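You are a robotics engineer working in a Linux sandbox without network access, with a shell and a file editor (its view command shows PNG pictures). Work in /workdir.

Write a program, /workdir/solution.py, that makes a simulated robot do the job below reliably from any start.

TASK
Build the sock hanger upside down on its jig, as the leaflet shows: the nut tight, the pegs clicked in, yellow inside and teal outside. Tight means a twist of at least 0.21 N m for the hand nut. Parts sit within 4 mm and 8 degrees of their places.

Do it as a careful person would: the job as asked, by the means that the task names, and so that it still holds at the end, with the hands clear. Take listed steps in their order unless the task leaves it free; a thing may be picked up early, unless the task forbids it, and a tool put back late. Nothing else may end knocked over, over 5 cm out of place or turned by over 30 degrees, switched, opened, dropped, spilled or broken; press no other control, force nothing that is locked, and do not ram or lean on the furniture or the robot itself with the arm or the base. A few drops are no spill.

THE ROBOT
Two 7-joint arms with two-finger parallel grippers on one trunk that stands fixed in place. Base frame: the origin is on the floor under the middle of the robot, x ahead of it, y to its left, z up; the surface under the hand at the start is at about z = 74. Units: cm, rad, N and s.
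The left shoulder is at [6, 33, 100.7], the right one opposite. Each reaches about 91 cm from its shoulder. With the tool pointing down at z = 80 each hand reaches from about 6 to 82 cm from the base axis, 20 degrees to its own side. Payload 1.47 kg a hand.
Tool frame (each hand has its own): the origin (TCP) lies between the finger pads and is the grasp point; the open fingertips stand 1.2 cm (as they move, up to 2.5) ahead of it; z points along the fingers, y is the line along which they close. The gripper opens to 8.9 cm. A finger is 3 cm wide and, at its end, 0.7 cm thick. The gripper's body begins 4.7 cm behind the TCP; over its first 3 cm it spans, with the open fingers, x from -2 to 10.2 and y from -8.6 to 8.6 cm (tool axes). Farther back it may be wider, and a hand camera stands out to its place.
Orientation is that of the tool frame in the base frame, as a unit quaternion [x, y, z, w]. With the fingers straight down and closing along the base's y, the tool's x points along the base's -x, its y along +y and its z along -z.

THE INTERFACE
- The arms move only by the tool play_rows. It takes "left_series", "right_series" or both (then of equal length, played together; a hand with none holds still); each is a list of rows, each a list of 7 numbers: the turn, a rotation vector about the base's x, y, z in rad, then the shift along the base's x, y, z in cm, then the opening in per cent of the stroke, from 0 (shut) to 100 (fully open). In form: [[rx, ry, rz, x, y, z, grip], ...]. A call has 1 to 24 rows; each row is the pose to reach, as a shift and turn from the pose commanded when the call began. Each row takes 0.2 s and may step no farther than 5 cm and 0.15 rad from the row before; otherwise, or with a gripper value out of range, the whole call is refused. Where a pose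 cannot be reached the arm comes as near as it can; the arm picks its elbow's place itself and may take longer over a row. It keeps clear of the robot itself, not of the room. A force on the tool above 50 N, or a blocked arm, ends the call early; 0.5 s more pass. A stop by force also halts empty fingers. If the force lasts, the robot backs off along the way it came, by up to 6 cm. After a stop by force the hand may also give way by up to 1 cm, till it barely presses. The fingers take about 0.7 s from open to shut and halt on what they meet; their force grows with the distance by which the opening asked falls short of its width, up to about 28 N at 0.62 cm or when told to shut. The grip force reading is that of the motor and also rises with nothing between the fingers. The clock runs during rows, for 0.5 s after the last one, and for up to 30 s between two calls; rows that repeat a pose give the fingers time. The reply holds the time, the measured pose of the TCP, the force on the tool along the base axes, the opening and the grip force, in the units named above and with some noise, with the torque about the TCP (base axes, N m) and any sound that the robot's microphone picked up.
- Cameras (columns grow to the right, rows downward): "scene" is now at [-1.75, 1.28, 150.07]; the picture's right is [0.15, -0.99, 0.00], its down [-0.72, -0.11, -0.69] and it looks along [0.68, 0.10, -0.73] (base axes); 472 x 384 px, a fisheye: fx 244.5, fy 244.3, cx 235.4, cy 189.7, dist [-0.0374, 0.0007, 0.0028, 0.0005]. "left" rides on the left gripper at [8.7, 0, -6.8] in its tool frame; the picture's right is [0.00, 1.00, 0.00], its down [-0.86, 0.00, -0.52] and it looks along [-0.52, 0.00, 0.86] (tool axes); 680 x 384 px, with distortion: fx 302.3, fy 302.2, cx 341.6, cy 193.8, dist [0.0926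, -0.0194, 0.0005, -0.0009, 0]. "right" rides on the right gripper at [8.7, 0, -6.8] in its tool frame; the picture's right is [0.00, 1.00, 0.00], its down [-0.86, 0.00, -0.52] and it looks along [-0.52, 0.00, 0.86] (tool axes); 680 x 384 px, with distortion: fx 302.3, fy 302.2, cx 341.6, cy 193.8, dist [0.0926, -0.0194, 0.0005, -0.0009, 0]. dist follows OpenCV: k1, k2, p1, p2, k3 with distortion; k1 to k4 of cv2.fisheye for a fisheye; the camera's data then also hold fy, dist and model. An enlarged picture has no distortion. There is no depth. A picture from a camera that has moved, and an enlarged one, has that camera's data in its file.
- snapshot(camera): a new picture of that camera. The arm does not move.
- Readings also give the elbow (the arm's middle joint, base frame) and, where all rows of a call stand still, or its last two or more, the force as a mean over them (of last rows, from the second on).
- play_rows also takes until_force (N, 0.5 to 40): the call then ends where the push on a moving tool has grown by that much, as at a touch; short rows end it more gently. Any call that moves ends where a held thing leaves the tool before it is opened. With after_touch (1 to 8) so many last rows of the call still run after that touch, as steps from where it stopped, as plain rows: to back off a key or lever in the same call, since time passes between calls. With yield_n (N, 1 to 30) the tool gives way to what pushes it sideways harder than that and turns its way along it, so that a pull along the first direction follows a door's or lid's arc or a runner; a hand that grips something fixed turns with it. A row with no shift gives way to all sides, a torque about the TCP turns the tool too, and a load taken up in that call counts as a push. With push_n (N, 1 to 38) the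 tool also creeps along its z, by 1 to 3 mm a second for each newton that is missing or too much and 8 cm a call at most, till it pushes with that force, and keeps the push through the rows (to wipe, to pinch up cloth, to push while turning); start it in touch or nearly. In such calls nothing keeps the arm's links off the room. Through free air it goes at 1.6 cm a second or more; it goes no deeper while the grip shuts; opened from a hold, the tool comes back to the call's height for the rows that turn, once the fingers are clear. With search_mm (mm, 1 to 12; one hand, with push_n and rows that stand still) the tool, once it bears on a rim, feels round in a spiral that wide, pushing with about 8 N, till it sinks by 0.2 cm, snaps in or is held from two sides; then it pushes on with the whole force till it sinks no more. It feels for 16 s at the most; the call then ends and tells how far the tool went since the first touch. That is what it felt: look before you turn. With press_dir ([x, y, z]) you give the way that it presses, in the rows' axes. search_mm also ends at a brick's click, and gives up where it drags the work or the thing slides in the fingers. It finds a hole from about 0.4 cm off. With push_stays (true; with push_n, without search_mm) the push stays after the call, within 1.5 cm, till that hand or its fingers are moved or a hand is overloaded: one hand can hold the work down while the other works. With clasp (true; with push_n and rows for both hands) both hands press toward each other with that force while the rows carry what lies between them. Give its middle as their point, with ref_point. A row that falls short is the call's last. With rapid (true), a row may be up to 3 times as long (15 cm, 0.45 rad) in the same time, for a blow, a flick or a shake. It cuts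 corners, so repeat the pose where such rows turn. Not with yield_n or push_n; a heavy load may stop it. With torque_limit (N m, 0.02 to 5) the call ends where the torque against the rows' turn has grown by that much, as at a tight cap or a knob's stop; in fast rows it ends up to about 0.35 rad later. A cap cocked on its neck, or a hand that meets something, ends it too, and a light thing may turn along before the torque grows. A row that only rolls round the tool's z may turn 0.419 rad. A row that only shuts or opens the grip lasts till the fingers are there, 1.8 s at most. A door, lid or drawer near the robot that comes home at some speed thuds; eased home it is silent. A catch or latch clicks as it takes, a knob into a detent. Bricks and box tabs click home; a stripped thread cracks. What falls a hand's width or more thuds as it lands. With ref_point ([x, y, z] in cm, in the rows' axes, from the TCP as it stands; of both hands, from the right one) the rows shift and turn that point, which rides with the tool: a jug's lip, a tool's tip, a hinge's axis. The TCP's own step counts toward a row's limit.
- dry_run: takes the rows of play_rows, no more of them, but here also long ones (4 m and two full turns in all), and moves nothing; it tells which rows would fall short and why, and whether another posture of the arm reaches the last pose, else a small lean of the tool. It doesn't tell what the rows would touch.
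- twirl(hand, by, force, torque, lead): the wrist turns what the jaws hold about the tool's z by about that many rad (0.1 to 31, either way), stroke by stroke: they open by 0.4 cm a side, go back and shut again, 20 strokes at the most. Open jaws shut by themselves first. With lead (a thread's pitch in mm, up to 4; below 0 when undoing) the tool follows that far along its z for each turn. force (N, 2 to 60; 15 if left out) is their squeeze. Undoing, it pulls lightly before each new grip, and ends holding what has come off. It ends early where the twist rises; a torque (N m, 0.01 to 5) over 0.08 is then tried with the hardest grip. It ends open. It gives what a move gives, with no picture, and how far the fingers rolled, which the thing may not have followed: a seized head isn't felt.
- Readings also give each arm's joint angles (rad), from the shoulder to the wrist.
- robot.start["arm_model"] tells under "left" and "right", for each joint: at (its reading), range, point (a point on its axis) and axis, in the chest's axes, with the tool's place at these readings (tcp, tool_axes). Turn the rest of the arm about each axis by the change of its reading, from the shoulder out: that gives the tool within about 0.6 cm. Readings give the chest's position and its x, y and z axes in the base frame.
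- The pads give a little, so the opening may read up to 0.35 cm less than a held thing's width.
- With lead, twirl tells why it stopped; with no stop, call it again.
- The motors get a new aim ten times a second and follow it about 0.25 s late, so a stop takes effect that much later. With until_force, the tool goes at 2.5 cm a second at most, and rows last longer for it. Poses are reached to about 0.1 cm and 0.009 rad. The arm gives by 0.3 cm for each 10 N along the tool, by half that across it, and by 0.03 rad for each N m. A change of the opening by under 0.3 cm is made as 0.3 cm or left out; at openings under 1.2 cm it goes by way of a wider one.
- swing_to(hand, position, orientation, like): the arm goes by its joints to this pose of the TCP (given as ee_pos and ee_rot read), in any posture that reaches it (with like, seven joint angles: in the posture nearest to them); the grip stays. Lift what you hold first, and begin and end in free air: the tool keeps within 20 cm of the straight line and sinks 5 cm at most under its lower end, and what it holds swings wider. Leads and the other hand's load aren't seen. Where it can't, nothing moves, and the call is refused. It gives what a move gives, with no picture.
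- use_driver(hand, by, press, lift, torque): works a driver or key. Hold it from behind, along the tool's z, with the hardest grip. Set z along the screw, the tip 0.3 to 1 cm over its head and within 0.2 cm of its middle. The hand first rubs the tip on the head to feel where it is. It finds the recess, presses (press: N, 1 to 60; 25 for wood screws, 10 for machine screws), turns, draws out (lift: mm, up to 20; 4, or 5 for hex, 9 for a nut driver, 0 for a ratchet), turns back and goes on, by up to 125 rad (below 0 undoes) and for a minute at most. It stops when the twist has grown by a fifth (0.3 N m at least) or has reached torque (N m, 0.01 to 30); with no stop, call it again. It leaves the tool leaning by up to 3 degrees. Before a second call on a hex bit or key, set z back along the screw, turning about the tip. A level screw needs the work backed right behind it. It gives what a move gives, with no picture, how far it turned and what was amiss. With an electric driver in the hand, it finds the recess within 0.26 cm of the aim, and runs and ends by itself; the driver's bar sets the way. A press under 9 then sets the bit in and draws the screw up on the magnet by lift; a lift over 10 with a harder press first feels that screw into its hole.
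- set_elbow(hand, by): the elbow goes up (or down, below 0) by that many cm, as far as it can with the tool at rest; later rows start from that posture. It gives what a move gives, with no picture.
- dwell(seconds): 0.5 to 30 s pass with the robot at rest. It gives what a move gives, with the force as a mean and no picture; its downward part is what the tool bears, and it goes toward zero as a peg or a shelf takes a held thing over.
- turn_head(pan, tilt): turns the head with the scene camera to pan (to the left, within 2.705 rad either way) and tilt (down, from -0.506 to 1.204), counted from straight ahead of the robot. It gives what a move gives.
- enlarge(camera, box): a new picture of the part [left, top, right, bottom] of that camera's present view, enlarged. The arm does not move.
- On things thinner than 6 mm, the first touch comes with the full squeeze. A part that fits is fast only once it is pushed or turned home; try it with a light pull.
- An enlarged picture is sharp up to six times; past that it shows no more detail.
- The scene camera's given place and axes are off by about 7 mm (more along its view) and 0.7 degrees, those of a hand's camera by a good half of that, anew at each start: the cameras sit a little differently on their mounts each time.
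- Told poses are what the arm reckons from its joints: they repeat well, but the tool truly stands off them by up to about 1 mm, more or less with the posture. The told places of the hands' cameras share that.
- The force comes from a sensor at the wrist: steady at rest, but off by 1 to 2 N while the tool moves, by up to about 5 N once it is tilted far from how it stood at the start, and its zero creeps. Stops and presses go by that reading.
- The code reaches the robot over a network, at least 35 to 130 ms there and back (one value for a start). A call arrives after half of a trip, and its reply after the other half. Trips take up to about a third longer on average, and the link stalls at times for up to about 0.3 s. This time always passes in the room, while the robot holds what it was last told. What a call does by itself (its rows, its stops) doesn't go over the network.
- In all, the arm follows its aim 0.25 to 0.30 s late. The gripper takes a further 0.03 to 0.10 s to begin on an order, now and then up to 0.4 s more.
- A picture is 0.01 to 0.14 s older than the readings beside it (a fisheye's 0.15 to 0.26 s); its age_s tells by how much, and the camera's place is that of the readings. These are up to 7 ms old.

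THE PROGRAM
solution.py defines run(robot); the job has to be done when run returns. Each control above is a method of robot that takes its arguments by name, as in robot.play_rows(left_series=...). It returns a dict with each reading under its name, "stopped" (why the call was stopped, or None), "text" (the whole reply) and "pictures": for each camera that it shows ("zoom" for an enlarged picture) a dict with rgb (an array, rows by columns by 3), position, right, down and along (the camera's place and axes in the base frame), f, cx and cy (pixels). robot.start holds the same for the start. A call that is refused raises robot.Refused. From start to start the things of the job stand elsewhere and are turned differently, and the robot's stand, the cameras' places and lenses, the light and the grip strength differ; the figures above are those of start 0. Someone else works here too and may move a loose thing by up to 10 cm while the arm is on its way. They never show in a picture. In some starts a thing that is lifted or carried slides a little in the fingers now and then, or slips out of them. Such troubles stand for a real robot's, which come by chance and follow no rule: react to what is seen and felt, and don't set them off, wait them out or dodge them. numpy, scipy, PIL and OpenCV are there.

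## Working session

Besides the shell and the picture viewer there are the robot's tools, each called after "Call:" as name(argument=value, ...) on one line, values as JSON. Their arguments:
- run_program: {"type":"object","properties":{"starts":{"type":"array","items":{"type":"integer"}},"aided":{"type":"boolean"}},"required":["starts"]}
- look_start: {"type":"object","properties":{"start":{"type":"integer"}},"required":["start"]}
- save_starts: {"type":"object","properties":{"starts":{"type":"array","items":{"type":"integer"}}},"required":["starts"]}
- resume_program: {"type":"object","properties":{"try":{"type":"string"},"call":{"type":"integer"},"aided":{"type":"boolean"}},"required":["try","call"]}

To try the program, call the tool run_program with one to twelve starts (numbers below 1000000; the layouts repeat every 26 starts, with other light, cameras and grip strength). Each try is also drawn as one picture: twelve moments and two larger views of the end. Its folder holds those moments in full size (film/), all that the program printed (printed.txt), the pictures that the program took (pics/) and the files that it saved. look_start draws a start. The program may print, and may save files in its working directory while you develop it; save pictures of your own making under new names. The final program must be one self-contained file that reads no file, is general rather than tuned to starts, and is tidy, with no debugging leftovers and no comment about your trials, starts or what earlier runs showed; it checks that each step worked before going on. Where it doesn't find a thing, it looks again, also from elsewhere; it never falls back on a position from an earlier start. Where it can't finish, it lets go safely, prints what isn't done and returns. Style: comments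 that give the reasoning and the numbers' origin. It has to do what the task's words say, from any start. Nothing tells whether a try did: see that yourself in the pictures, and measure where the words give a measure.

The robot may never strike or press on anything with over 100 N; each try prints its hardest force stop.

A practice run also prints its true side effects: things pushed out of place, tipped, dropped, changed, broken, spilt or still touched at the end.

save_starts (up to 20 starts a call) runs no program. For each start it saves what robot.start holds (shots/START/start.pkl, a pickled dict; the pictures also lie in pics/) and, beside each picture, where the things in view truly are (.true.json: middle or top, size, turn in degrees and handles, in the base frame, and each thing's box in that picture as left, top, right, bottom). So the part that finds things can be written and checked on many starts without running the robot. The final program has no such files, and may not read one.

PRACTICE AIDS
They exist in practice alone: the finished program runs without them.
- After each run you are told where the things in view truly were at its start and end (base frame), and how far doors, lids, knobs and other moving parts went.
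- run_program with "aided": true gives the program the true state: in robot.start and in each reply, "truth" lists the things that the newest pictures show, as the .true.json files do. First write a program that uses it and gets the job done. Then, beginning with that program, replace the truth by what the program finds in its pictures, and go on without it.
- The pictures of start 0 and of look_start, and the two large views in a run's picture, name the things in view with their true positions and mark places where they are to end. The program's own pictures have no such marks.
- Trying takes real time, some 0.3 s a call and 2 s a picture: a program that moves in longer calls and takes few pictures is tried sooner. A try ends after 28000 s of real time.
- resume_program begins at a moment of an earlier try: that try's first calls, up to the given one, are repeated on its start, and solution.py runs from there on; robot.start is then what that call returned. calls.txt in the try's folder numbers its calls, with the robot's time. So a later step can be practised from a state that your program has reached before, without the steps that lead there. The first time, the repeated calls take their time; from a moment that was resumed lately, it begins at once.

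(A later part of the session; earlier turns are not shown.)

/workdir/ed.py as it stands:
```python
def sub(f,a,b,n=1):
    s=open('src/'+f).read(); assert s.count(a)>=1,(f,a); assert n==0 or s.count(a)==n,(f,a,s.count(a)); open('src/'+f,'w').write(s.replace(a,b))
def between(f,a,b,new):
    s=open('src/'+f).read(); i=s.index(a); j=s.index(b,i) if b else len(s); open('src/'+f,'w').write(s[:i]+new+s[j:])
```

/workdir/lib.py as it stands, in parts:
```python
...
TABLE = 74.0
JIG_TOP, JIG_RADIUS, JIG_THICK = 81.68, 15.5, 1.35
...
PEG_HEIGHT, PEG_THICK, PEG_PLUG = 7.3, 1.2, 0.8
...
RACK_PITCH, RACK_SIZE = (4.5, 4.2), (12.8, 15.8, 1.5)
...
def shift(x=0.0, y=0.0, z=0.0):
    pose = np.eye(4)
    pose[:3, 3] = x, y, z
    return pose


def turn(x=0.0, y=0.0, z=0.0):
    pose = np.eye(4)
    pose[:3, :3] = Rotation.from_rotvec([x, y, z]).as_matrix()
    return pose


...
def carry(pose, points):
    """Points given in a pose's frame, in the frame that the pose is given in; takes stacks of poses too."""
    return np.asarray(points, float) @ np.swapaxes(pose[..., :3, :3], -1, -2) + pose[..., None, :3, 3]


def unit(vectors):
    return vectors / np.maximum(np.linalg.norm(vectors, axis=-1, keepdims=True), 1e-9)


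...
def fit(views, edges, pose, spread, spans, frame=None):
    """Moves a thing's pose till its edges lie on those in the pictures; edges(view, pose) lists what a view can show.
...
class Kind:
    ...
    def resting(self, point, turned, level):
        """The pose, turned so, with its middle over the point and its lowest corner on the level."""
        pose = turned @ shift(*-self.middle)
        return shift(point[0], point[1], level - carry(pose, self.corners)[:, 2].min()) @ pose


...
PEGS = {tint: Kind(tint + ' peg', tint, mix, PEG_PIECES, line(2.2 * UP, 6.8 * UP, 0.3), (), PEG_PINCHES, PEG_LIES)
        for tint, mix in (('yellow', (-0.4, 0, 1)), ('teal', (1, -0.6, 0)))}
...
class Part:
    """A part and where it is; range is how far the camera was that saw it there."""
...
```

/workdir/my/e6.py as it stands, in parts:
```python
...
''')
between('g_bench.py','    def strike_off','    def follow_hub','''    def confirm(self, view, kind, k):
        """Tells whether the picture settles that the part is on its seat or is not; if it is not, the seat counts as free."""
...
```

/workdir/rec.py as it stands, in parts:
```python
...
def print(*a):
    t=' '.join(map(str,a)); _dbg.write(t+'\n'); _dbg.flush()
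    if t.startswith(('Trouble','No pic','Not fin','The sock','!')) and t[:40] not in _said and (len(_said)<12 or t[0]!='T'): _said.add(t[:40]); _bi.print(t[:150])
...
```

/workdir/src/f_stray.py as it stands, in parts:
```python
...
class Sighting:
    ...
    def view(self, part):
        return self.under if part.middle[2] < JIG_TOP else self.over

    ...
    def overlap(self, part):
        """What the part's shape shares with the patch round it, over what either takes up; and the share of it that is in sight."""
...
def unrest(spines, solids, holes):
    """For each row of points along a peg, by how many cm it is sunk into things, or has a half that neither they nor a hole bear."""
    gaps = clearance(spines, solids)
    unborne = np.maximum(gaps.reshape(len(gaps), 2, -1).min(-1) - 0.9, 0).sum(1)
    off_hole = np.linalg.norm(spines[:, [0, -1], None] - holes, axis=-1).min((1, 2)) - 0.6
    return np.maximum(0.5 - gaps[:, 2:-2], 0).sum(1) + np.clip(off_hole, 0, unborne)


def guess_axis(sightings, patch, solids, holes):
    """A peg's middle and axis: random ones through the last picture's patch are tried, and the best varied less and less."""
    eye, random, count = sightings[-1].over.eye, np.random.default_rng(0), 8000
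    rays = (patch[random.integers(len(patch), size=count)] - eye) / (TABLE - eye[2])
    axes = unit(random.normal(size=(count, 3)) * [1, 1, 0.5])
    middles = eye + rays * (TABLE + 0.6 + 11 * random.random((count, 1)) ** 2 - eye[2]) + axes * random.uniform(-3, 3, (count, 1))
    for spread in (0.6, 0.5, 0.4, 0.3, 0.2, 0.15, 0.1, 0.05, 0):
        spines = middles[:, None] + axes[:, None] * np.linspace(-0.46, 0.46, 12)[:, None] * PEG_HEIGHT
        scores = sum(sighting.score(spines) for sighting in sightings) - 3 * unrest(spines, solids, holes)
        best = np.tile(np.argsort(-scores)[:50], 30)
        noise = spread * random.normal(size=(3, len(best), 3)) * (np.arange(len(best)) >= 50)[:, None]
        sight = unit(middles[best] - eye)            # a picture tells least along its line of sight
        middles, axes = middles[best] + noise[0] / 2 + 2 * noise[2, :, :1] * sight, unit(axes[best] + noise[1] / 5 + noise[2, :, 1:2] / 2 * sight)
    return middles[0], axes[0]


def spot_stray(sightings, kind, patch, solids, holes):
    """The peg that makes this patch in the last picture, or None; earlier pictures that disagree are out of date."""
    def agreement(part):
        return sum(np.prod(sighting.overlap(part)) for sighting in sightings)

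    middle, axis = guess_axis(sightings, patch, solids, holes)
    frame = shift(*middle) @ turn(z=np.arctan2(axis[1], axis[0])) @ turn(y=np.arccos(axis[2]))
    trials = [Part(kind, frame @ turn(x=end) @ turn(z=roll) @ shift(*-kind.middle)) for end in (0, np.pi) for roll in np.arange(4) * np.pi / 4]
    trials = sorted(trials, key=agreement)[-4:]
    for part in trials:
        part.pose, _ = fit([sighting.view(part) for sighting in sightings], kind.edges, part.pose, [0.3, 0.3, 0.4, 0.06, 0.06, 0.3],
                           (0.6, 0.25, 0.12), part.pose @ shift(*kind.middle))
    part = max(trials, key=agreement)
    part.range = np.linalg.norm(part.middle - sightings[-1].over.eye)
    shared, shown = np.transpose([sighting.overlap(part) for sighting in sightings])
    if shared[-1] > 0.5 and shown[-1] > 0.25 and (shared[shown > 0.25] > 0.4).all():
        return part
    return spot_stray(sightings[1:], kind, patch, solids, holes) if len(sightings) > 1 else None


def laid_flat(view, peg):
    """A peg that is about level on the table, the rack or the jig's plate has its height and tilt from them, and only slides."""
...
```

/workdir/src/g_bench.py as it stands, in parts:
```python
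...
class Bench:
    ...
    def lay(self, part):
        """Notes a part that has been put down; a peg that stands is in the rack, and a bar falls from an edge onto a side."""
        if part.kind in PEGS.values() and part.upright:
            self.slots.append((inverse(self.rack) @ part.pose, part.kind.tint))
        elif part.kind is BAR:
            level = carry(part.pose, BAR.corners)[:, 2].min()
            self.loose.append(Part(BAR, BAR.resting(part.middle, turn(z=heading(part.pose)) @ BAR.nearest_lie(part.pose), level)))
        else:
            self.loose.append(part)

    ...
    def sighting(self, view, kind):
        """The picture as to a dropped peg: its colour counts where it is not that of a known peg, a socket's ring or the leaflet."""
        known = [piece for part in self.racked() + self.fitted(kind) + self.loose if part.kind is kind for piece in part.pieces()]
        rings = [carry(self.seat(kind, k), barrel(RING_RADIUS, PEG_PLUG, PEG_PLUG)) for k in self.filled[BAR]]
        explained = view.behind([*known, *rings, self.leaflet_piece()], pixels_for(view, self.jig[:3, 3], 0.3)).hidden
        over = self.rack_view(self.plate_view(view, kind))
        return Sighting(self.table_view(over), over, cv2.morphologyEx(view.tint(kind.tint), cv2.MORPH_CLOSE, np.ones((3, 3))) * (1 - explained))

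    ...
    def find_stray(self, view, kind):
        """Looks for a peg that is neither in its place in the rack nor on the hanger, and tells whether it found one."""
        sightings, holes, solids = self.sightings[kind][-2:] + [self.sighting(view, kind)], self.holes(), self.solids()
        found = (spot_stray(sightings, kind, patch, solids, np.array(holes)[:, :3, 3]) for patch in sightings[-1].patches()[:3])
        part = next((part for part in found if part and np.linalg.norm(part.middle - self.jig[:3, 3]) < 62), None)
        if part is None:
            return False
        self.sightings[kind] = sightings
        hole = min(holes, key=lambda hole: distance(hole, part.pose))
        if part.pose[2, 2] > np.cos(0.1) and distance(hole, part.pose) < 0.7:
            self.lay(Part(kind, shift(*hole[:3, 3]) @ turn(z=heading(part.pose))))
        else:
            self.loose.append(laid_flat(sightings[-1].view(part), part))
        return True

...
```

View /workdir/my/a.png

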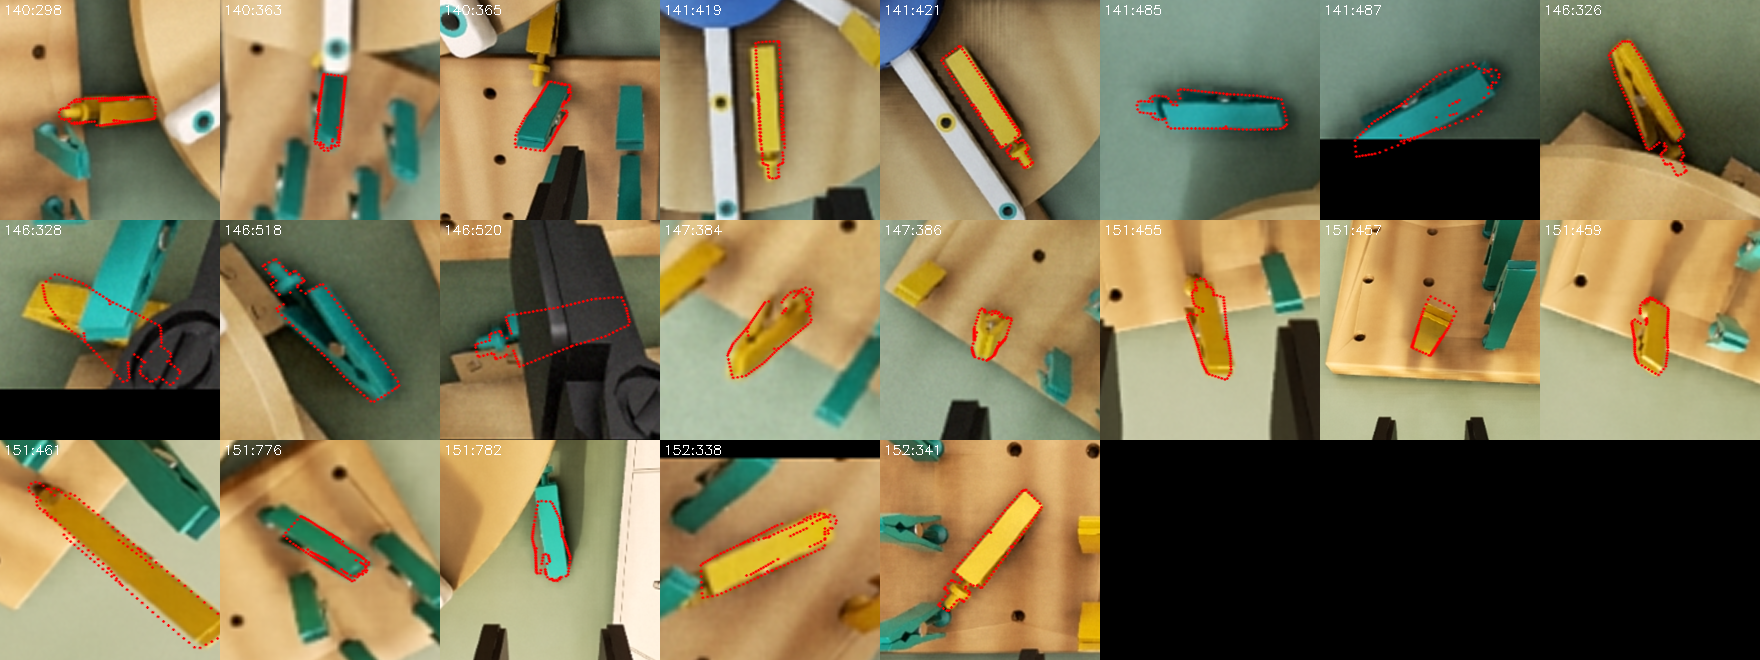

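```bash
cd /workdir && python3 - <<'E'
from ed import *
between('f_stray.py','def spot_stray(',None,'''def flat_poses(kind, spine, eye, level):
    """The poses of a peg that lies on this level and looks from the eye as this spine does: flat or on a lever, either way round."""
    first, last = (eye + (end - eye) * (level + PEG_THICK / 2 - eye[2]) / (end - eye)[2] for end in spine[[0, -1]])
    return [kind.resting((first + last) / 2, turn(z=np.arctan2(way[1], way[0]) - np.arctan2(lie[1, 2], lie[0, 2])) @ lie, level)
            for way in (last - first, first - last) for lie in kind.lies[::2]]


def spot_stray(sightings, kind, patch, solids, holes):
    """The peg that makes this patch in the last picture, or None.

    Most pegs come to lie on something level, so a freely fitted pose has to agree a tenth better with the pictures.
    Earlier pictures that disagree are out of date, and those from much farther off would only blur the fit.
    """
    def agreement(part):
        return sum(shared * min(1, 2 * shown) for shared, shown in (sighting.overlap(part) for sighting in sightings))

    def best_of(poses, spread):
        parts = sorted((Part(kind, pose) for pose in poses), key=agreement)[-4:]
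        for part in parts:
            frame = part.pose @ shift(*kind.middle) if spread[2] else shift(*part.middle)
            part.pose, _ = fit([sighting.view(part) for sighting in sightings], kind.edges, part.pose, spread, (0.6, 0.25, 0.12), frame)
        return max(parts, key=agreement, default=None)

    eye, spine = sightings[-1].over.eye, guess_spine(sightings, patch, solids, holes)
    middle, axis = spine.mean(0), unit(spine[-1] - spine[0])
    sightings = [old for old in sightings if np.linalg.norm(old.over.eye - middle) < max(36, np.linalg.norm(eye - middle) + 12)]
    frame = shift(*middle) @ turn(z=np.arctan2(axis[1], axis[0])) @ turn(y=np.arccos(axis[2]))
    free = best_of([frame @ turn(x=end) @ turn(z=roll) @ shift(*-kind.middle) for end in (0, np.pi) for roll in np.arange(4) * np.pi / 4],
                   [0.3, 0.3, 0.4, 0.06, 0.06, 0.3])
    flat = best_of([pose for level in (TABLE, TABLE + RACK_SIZE[2], JIG_TOP) for pose in flat_poses(kind, spine, eye, level)
                    if unrest(carry(pose, kind.spine)[None], solids, holes)[0] < 0.4], [0.5, 0.5, 0, 0, 0, 0.15])
    part = flat if flat and agreement(flat) > 0.9 * agreement(free) else free
    print('  stray', len(sightings), part.middle.round(2), part.pose[2, :3].round(2), 'flat %.2f free %.2f' % (agreement(flat) if flat else 0, agreement(free)), np.round([s.overlap(part) for s in sightings], 2).tolist())  # DEBUG
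    shared, shown = np.transpose([sighting.overlap(part) for sighting in sightings])
    if shared[-1] > 0.5 and shown[-1] > 0.25 and (shared[shown > 0.25] > 0.4).all():
        return Part(kind, part.pose, np.linalg.norm(part.middle - eye))
    return spot_stray(sightings[1:], kind, patch, solids, holes) if len(sightings) > 1 else None
''')
sub('f_stray.py','def guess_axis(sightings, patch, solids, holes):\n    """A peg\'s middle and axis: random ones','def guess_spine(sightings, patch, solids, holes):\n    """Points along a peg: random lines')
sub('f_stray.py','''(0.6, 0.5, 0.4, 0.3, 0.2, 0.15, 0.1, 0.05, 0):''','''(0.6, 0.5, 0.4, 0.3, 0.2, 0.15, 0.1, 0.05, 0):''')
sub('f_stray.py','''    return middles[0], axes[0]''','''    return spines[best[0]]''')
sub('f_stray.py','''        spines = middles[:, None] + axes[:, None] * np.linspace(-0.46, 0.46, 12)[:, None] * PEG_HEIGHT''','''        spines = middles[:, None] + axes[:, None] * np.linspace(-0.45, 0.45, 12)[:, None] * PEG_HEIGHT''')
sub('g_bench.py','self.loose.append(laid_flat(sightings[-1].view(part), part))','self.loose.append(part)')
E
./build.sh; python3 -c "from lib import *; print(len(PEGS['teal'].spine))"; python3 my/sy.py 034_start204 $(ls runs | grep 033_) 2>&1 | grep -v none | cut -c1-130
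```

```text
12
/workdir/my/sy.py:30: RuntimeWarning: invalid value encountered in arccos
  print('  ',i,'range %.0f'%p.range,p.middle.round(2),'tilt %.0f'%np.degrees(np.arccos(p.pose[2,2])),'Yz %.2f'%p.pose[2,1],'| true
== 034_start204 teal peg 378 lack 4 supply 3
  stray 1 [ 37.5  -25.7   74.77] [ 1.   -0.   -0.08] flat 0.78 free 0.77 [[0.78, 1.26]]
   382 range 34 [ 37.5  -25.7   74.77] tilt 95 Yz -0.00 | true ([37.4, -25.5, 74.6], 90) n 1 0.7s 
  stray 2 [ 37.42 -25.63  74.6 ] [-0. -1. -0.] flat 1.66 free 1.67 [[0.78, 1.29], [0.89, 1.34]]
   384 range 25 [ 37.42 -25.63  74.6 ] tilt 90 Yz -1.00 | true ([37.4, -25.5, 74.6], 90) n 2 0.6s 
== 033_start130 yellow peg 333 lack 3 supply 2
  stray 1 [ 52.91 -15.38  74.77] [ 1.   -0.   -0.08] flat 0.87 free 0.84 [[0.87, 1.26]]
   338 range 33 [ 52.91 -15.38  74.77] tilt 95 Yz -0.00 | true ([53.0, -15.5, 74.8], 95) n 1 0.5s 
   340 range 33 [ 52.91 -15.38  74.77] tilt 95 Yz -0.00 | true ([53.0, -15.5, 74.8], 95) n 1 0.1s 
== 033_start130 teal peg 472 lack 3 supply 2
  stray 1 [ 58.01 -19.16  74.77] [ 1.    0.   -0.08] flat 0.76 free 0.65 [[0.76, 0.56]]
   474 range 52 [ 58.01 -19.16  74.77] tilt 95 Yz 0.00 | true ([38.4, -8.6, 85.9], 1) n 1 0.3s 
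  stray 1 [ 58.57 -18.1   74.77] [ 1.    0.   -0.08] flat 0.90 free 0.90 [[0.9, 1.1]]
   476 range 33 [ 58.57 -18.1   74.77] tilt 95 Yz 0.00 | true ([38.4, -8.6, 85.9], 1) n 2 0.4s 
   478 range 33 [ 58.57 -18.1   74.77] tilt 95 Yz 0.00 | true ([38.4, -8.6, 85.9], 1) n 2 0.1s 
== 033_start131 yellow peg 367 lack 2 supply 1
  stray 1 [ 35.84 -32.93  76.24] [-0.97  0.02  0.25] flat 0.72 free 0.81 [[0.81, 1.42]]
   369 range 57 [ 35.84 -32.93  76.24] tilt 76 Yz 0.02 | true ([36.4, -30.5, 78.4], 0) n 1 0.4s 
  stray 1 [ 36.46 -30.67  78.1 ] [-0.02 -0.01  1.  ] flat 0.57 free 0.92 [[0.92, 0.9]]
   371 range 0 [ 36.41 -30.54  78.35] tilt 0 Yz 0.00 | true ([36.4, -30.5, 78.4], 0) n 2 0.5s slot
== 033_start133 yellow peg 469 lack 1 supply 0
  stray 1 [ 35.4  -19.28  76.27] [ 1.    0.   -0.08] flat 0.24 free 0.12 [[0.36, 0.33]]
  stray 1 [ 26.95 -29.89  78.45] [0.   0.02 1.  ] flat 0.37 free 0.49 [[0.74, 0.33]]
   473 range 0 [ 26.92 -29.93  78.35] tilt 0 Yz -0.00 | true ([27.0, -30.0, 78.4], 0) n 1 0.6s slot
== 033_start137 yellow peg 343 lack 5 supply 4
  stray 1 [ 60.71 -26.43  76.1 ] [-0. -1. -0.] flat 0.61 free 0.46 [[0.61, 1.69]]
   345 range 49 [ 60.71 -26.43  76.1 ] tilt 90 Yz -1.00 | true ([60.6, -25.7, 76.2], 90) n 1 0.3s 
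   347 range 49 [ 60.71 -26.43  76.1 ] tilt 90 Yz -1.00 | true ([60.6, -25.7, 76.2], 90) n 1 0.2s 
== 033_start137 teal peg 579 lack 3 supply 2
  stray 1 [ 61.2  -32.64  77.81] [-0.01 -0.03  1.  ] flat 0.22 free 0.45 [[0.66, 0.34]]
   585 range 0 [ 61.37 -32.61  78.35] tilt nan Yz 0.00 | true ([73.6, 0.8, 85.9], 0) n 1 0.4s slot
== 033_start139 yellow peg 482 lack 3 supply 2
  stray 1 [39.48 14.42 76.1 ] [ 0. -1.  0.] flat 0.82 free 0.73 [[0.82, 1.14]]
   484 range 51 [39.48 14.42 76.1 ] tilt 90 Yz -1.00 | true ([39.6, 14.4, 76.2], 90) n 1 0.3s 
  stray 1 [39.59 14.54 76.27] [ 1.    0.   -0.08] flat 0.76 free 0.73 [[0.76, 1.2]]
   486 range 32 [39.59 14.54 76.27] tilt 95 Yz 0.00 | true ([39.6, 14.4, 76.2], 90) n 2 0.5s 
  stray 2 [39.55 14.49 76.1 ] [ 0. -1. -0.] flat 1.57 free 1.56 [[0.74, 1.11], [0.82, 1.04]]
   488 range 17 [39.55 14.49 76.1 ] tilt 90 Yz -1.00 | true ([39.6, 14.4, 76.2], 90) n 3 0.7s 
== 033_start139 teal peg 795 lack 2 supply 1
  stray 1 [42.59 25.62 78.18] [0.43 0.43 0.79] flat 0.00 free 0.06 [[0.38, 0.08]]
  stray 1 [47.49 16.08 76.1 ] [-0. -1.  0.] flat 0.77 free 0.80 [[0.77, 1.79]]
   802 range 29 [47.49 16.08 76.1 ] tilt 90 Yz -1.00 | true ([47.5, 16.0, 76.2], 90) n 1 0.6s 
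  stray 2 [47.43 16.14 76.1 ] [-0. -1.  0.] flat 1.60 free 1.59 [[0.79, 1.76], [0.81, 0.97]]
   804 range 21 [47.43 16.14 76.1 ] tilt 90 Yz -1.00 | true ([47.5, 16.0, 76.2], 90) n 2 0.6s 
== 033_start140 yellow peg 294 lack 3 supply 2
  stray 1 [ 46.46 -11.85  74.77] [ 1.    0.   -0.08] flat 0.85 free 0.82 [[0.85, 0.9]]
   298 range 34 [ 46.46 -11.85  74.77] tilt 95 Yz 0.00 | true ([46.2, -11.8, 75.4], 108) n 1 0.4s 
   300 range 34 [ 46.46 -11.85  74.77] tilt 95 Yz 0.00 | true ([46.2, -11.8, 75.4], 108) n 1 0.1s 
== 033_start140 teal peg 361 lack 6 supply 5
  stray 1 [ 45.1  -16.31  78.31] [-0.04  0.05 -1.  ] flat 0.58 free 0.71 [[0.71, 0.65]]
   363 range 50 [ 45.1  -16.31  78.31] tilt 176 Yz 0.05 | true ([45.0, -15.9, 78.3], 0) n 1 0.3s 
  stray 1 [ 44.77 -16.01  77.79] [-0.01 -0.    1.  ] flat 0.59 free 0.77 [[0.77, 0.79]]
   365 range 0 [ 45.01 -15.86  78.35] tilt 0 Yz -0.00 | true ([45.0, -15.9, 78.3], 0) n 2 0.5s slot
== 033_start141 yellow peg 417 lack 1 supply 0
  stray 1 [53.8  -9.87 82.45] [ 1.   -0.   -0.08] flat 0.73 free 0.78 [[0.73, 1.13]]
   419 range 41 [53.8  -9.87 82.45] tilt 95 Yz -0.00 | true ([53.7, -10.4, 82.5], 95) n 1 0.4s 
  stray 1 [ 53.79 -10.03  82.45] [ 1.    0.   -0.08] flat 0.82 free 0.81 [[0.82, 1.08]]
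   421 range 22 [ 53.79 -10.03  82.45] tilt 95 Yz 0.00 | true ([53.7, -10.4, 82.5], 95) n 2 0.5s 
== 033_start141 teal peg 481 lack 6 supply 5
  stray 1 [67.35 -9.8  74.6 ] [ 0. -1.  0.] flat 0.84 free 0.50 [[0.84, 0.51]]
   483 range 49 [67.35 -9.8  74.6 ] tilt 90 Yz -1.00 | true ([46.6, -19.5, 78.3], 0) n 1 0.3s 
  stray 2 [68.26 -9.35 74.77] [ 1.    0.   -0.08] flat 1.74 free 1.55 [[0.88, 0.48], [0.9, 1.68]]
   485 range 38 [68.26 -9.35 74.77] tilt 95 Yz 0.00 | true ([46.6, -19.5, 78.3], 0) n 2 0.6s 
  stray 2 [67.33 -9.69 74.77] [ 1.   -0.   -0.08] flat 1.57 free 1.49 [[0.74, 1.53], [0.82, 2.09]]
   487 range 33 [67.33 -9.69 74.77] tilt 95 Yz -0.00 | true ([46.6, -19.5, 78.3], 0) n 3 0.7s 
== 033_start146 yellow peg 321 lack 3 supply 2
  stray 1 [ 57.82 -19.17  75.64] [-0.91  0.04 -0.42] flat 0.00 free 0.84 [[0.84, 1.32]]
   326 range 32 [ 57.82 -19.17  75.64] tilt 115 Yz 0.04 | true ([58.0, -18.6, 74.6], 90) n 1 0.4s 
   328 range 32 [ 57.82 -19.17  75.64] tilt 115 Yz 0.04 | true ([58.0, -18.6, 74.6], 90) n 1 0.1s 
== 033_start146 teal peg 510 lack 2 supply 1
  stray 1 [ 47.41 -19.63  74.77] [ 1.   -0.   -0.08] flat 0.22 free 0.14 [[0.52, 0.21]]
  stray 1 [ 47.83 -19.43  74.6 ] [ 0. -1.  0.] flat 0.90 free 0.88 [[0.9, 2.33]]
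   518 range 40 [ 47.83 -19.43  74.6 ] tilt 90 Yz -1.00 | true ([37.9, -12.5, 85.9], 0) n 1 0.4s 
   520 range 40 [ 47.83 -19.43  74.6 ] tilt 90 Yz -1.00 | true ([37.9, -12.5, 85.9], 0) n 1 0.0s 
== 033_start147 yellow peg 382 lack 3 supply 2
  stray 1 [ 40.57 -17.52  76.05] [-0.9   0.1  -0.42] flat 0.54 free 0.71 [[0.71, 1.07]]
   384 range 54 [ 40.57 -17.52  76.05] tilt 115 Yz 0.10 | true ([41.0, -15.6, 78.3], 0) n 1 0.3s 
  stray 1 [ 40.91 -15.42  78.13] [0.01 0.02 1.  ] flat 0.37 free 0.70 [[0.7, 0.53]]
   386 range 0 [ 40.86 -15.58  78.35] tilt 0 Yz 0.00 | true ([41.0, -15.6, 78.3], 0) n 2 0.5s slot
== 033_start151 yellow peg 451 lack 1 supply 0
  stray 1 [ 52.1  -45.74  76.  ] [-0.89 -0.04 -0.45] flat 0.62 free 0.77 [[0.77, 0.84]]
   455 range 34 [ 52.1  -45.74  76.  ] tilt 117 Yz -0.04 | true ([52.5, -44.5, 78.5], 22) n 1 0.4s 
  stray 2 [ 52.48 -44.12  78.42] [0.24 0.18 0.95] flat 0.64 free 1.47 [[0.77, 0.88], [0.7, 0.57]]
   457 range 15 [ 52.48 -44.12  78.42] tilt 18 Yz 0.18 | true ([52.5, -44.5, 78.5], 22) n 2 0.6s 
  stray 3 [ 52.33 -44.2   78.43] [0.3  0.23 0.93] flat 1.07 free 2.39 [[0.74, 0.98], [0.87, 0.48], [0.81, 0.76]]
   459 range 30 [ 52.33 -44.2   78.43] tilt 22 Yz 0.23 | true ([52.5, -44.5, 78.5], 22) n 3 0.8s 
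  stray 3 [ 52.33 -44.5   78.37] [0.21 0.28 0.94] flat 0.77 free 2.25 [[0.79, 0.49], [0.72, 0.75], [0.76, 3.19]]
   461 range 37 [ 52.33 -44.5   78.37] tilt 20 Yz 0.28 | true ([52.5, -44.5, 78.5], 22) n 3 0.8s 
== 033_start151 teal peg 774 lack 6 supply 5
  stray 1 [ 58.13 -35.15  78.43] [-0.87  0.02  0.49] flat 0.64 free 0.77 [[0.77, 0.64]]
   776 range 51 [ 58.13 -35.15  78.43] tilt 61 Yz 0.02 | true ([58.0, -33.7, 78.4], 18) n 1 0.3s 
   778 range 51 [ 58.13 -35.15  78.43] tilt 61 Yz 0.02 | true ([58.0, -33.7, 78.4], 18) n 1 0.0s 
  stray 1 [ 75.18 -21.71  74.77] [ 1.   -0.   -0.08] flat 0.72 free 0.69 [[0.72, 1.07]]
   782 range 22 [ 75.18 -21.71  74.77] tilt 95 Yz -0.00 | true ([58.0, -33.7, 78.4], 18) n 2 0.5s 
  stray 1 [ 44.8  -29.28  74.6 ] [ 0. -1. -0.] flat 0.79 free 0.81 [[0.79, 2.26]]
   784 range 22 [ 75.18 -21.71  74.77] tilt 95 Yz -0.00 | true ([58.0, -33.7, 78.4], 18) n 2 0.4s 
== 033_start152 yellow peg 335 lack 3 supply 2
  stray 1 [ 34.   -34.36  76.27] [ 1.   -0.   -0.08] flat 0.77 free 0.82 [[0.77, 1.89]]
   338 range 51 [ 34.   -34.36  76.27] tilt 95 Yz -0.00 | true ([34.0, -34.0, 76.4], 95) n 1 0.4s 
  stray 1 [ 34.15 -33.94  76.27] [ 1.    0.   -0.08] flat 0.89 free 0.85 [[0.89, 1.35]]
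   341 range 21 [ 34.15 -33.94  76.27] tilt 95 Yz 0.00 | true ([34.0, -34.0, 76.4], 95) n 2 0.6s 
```

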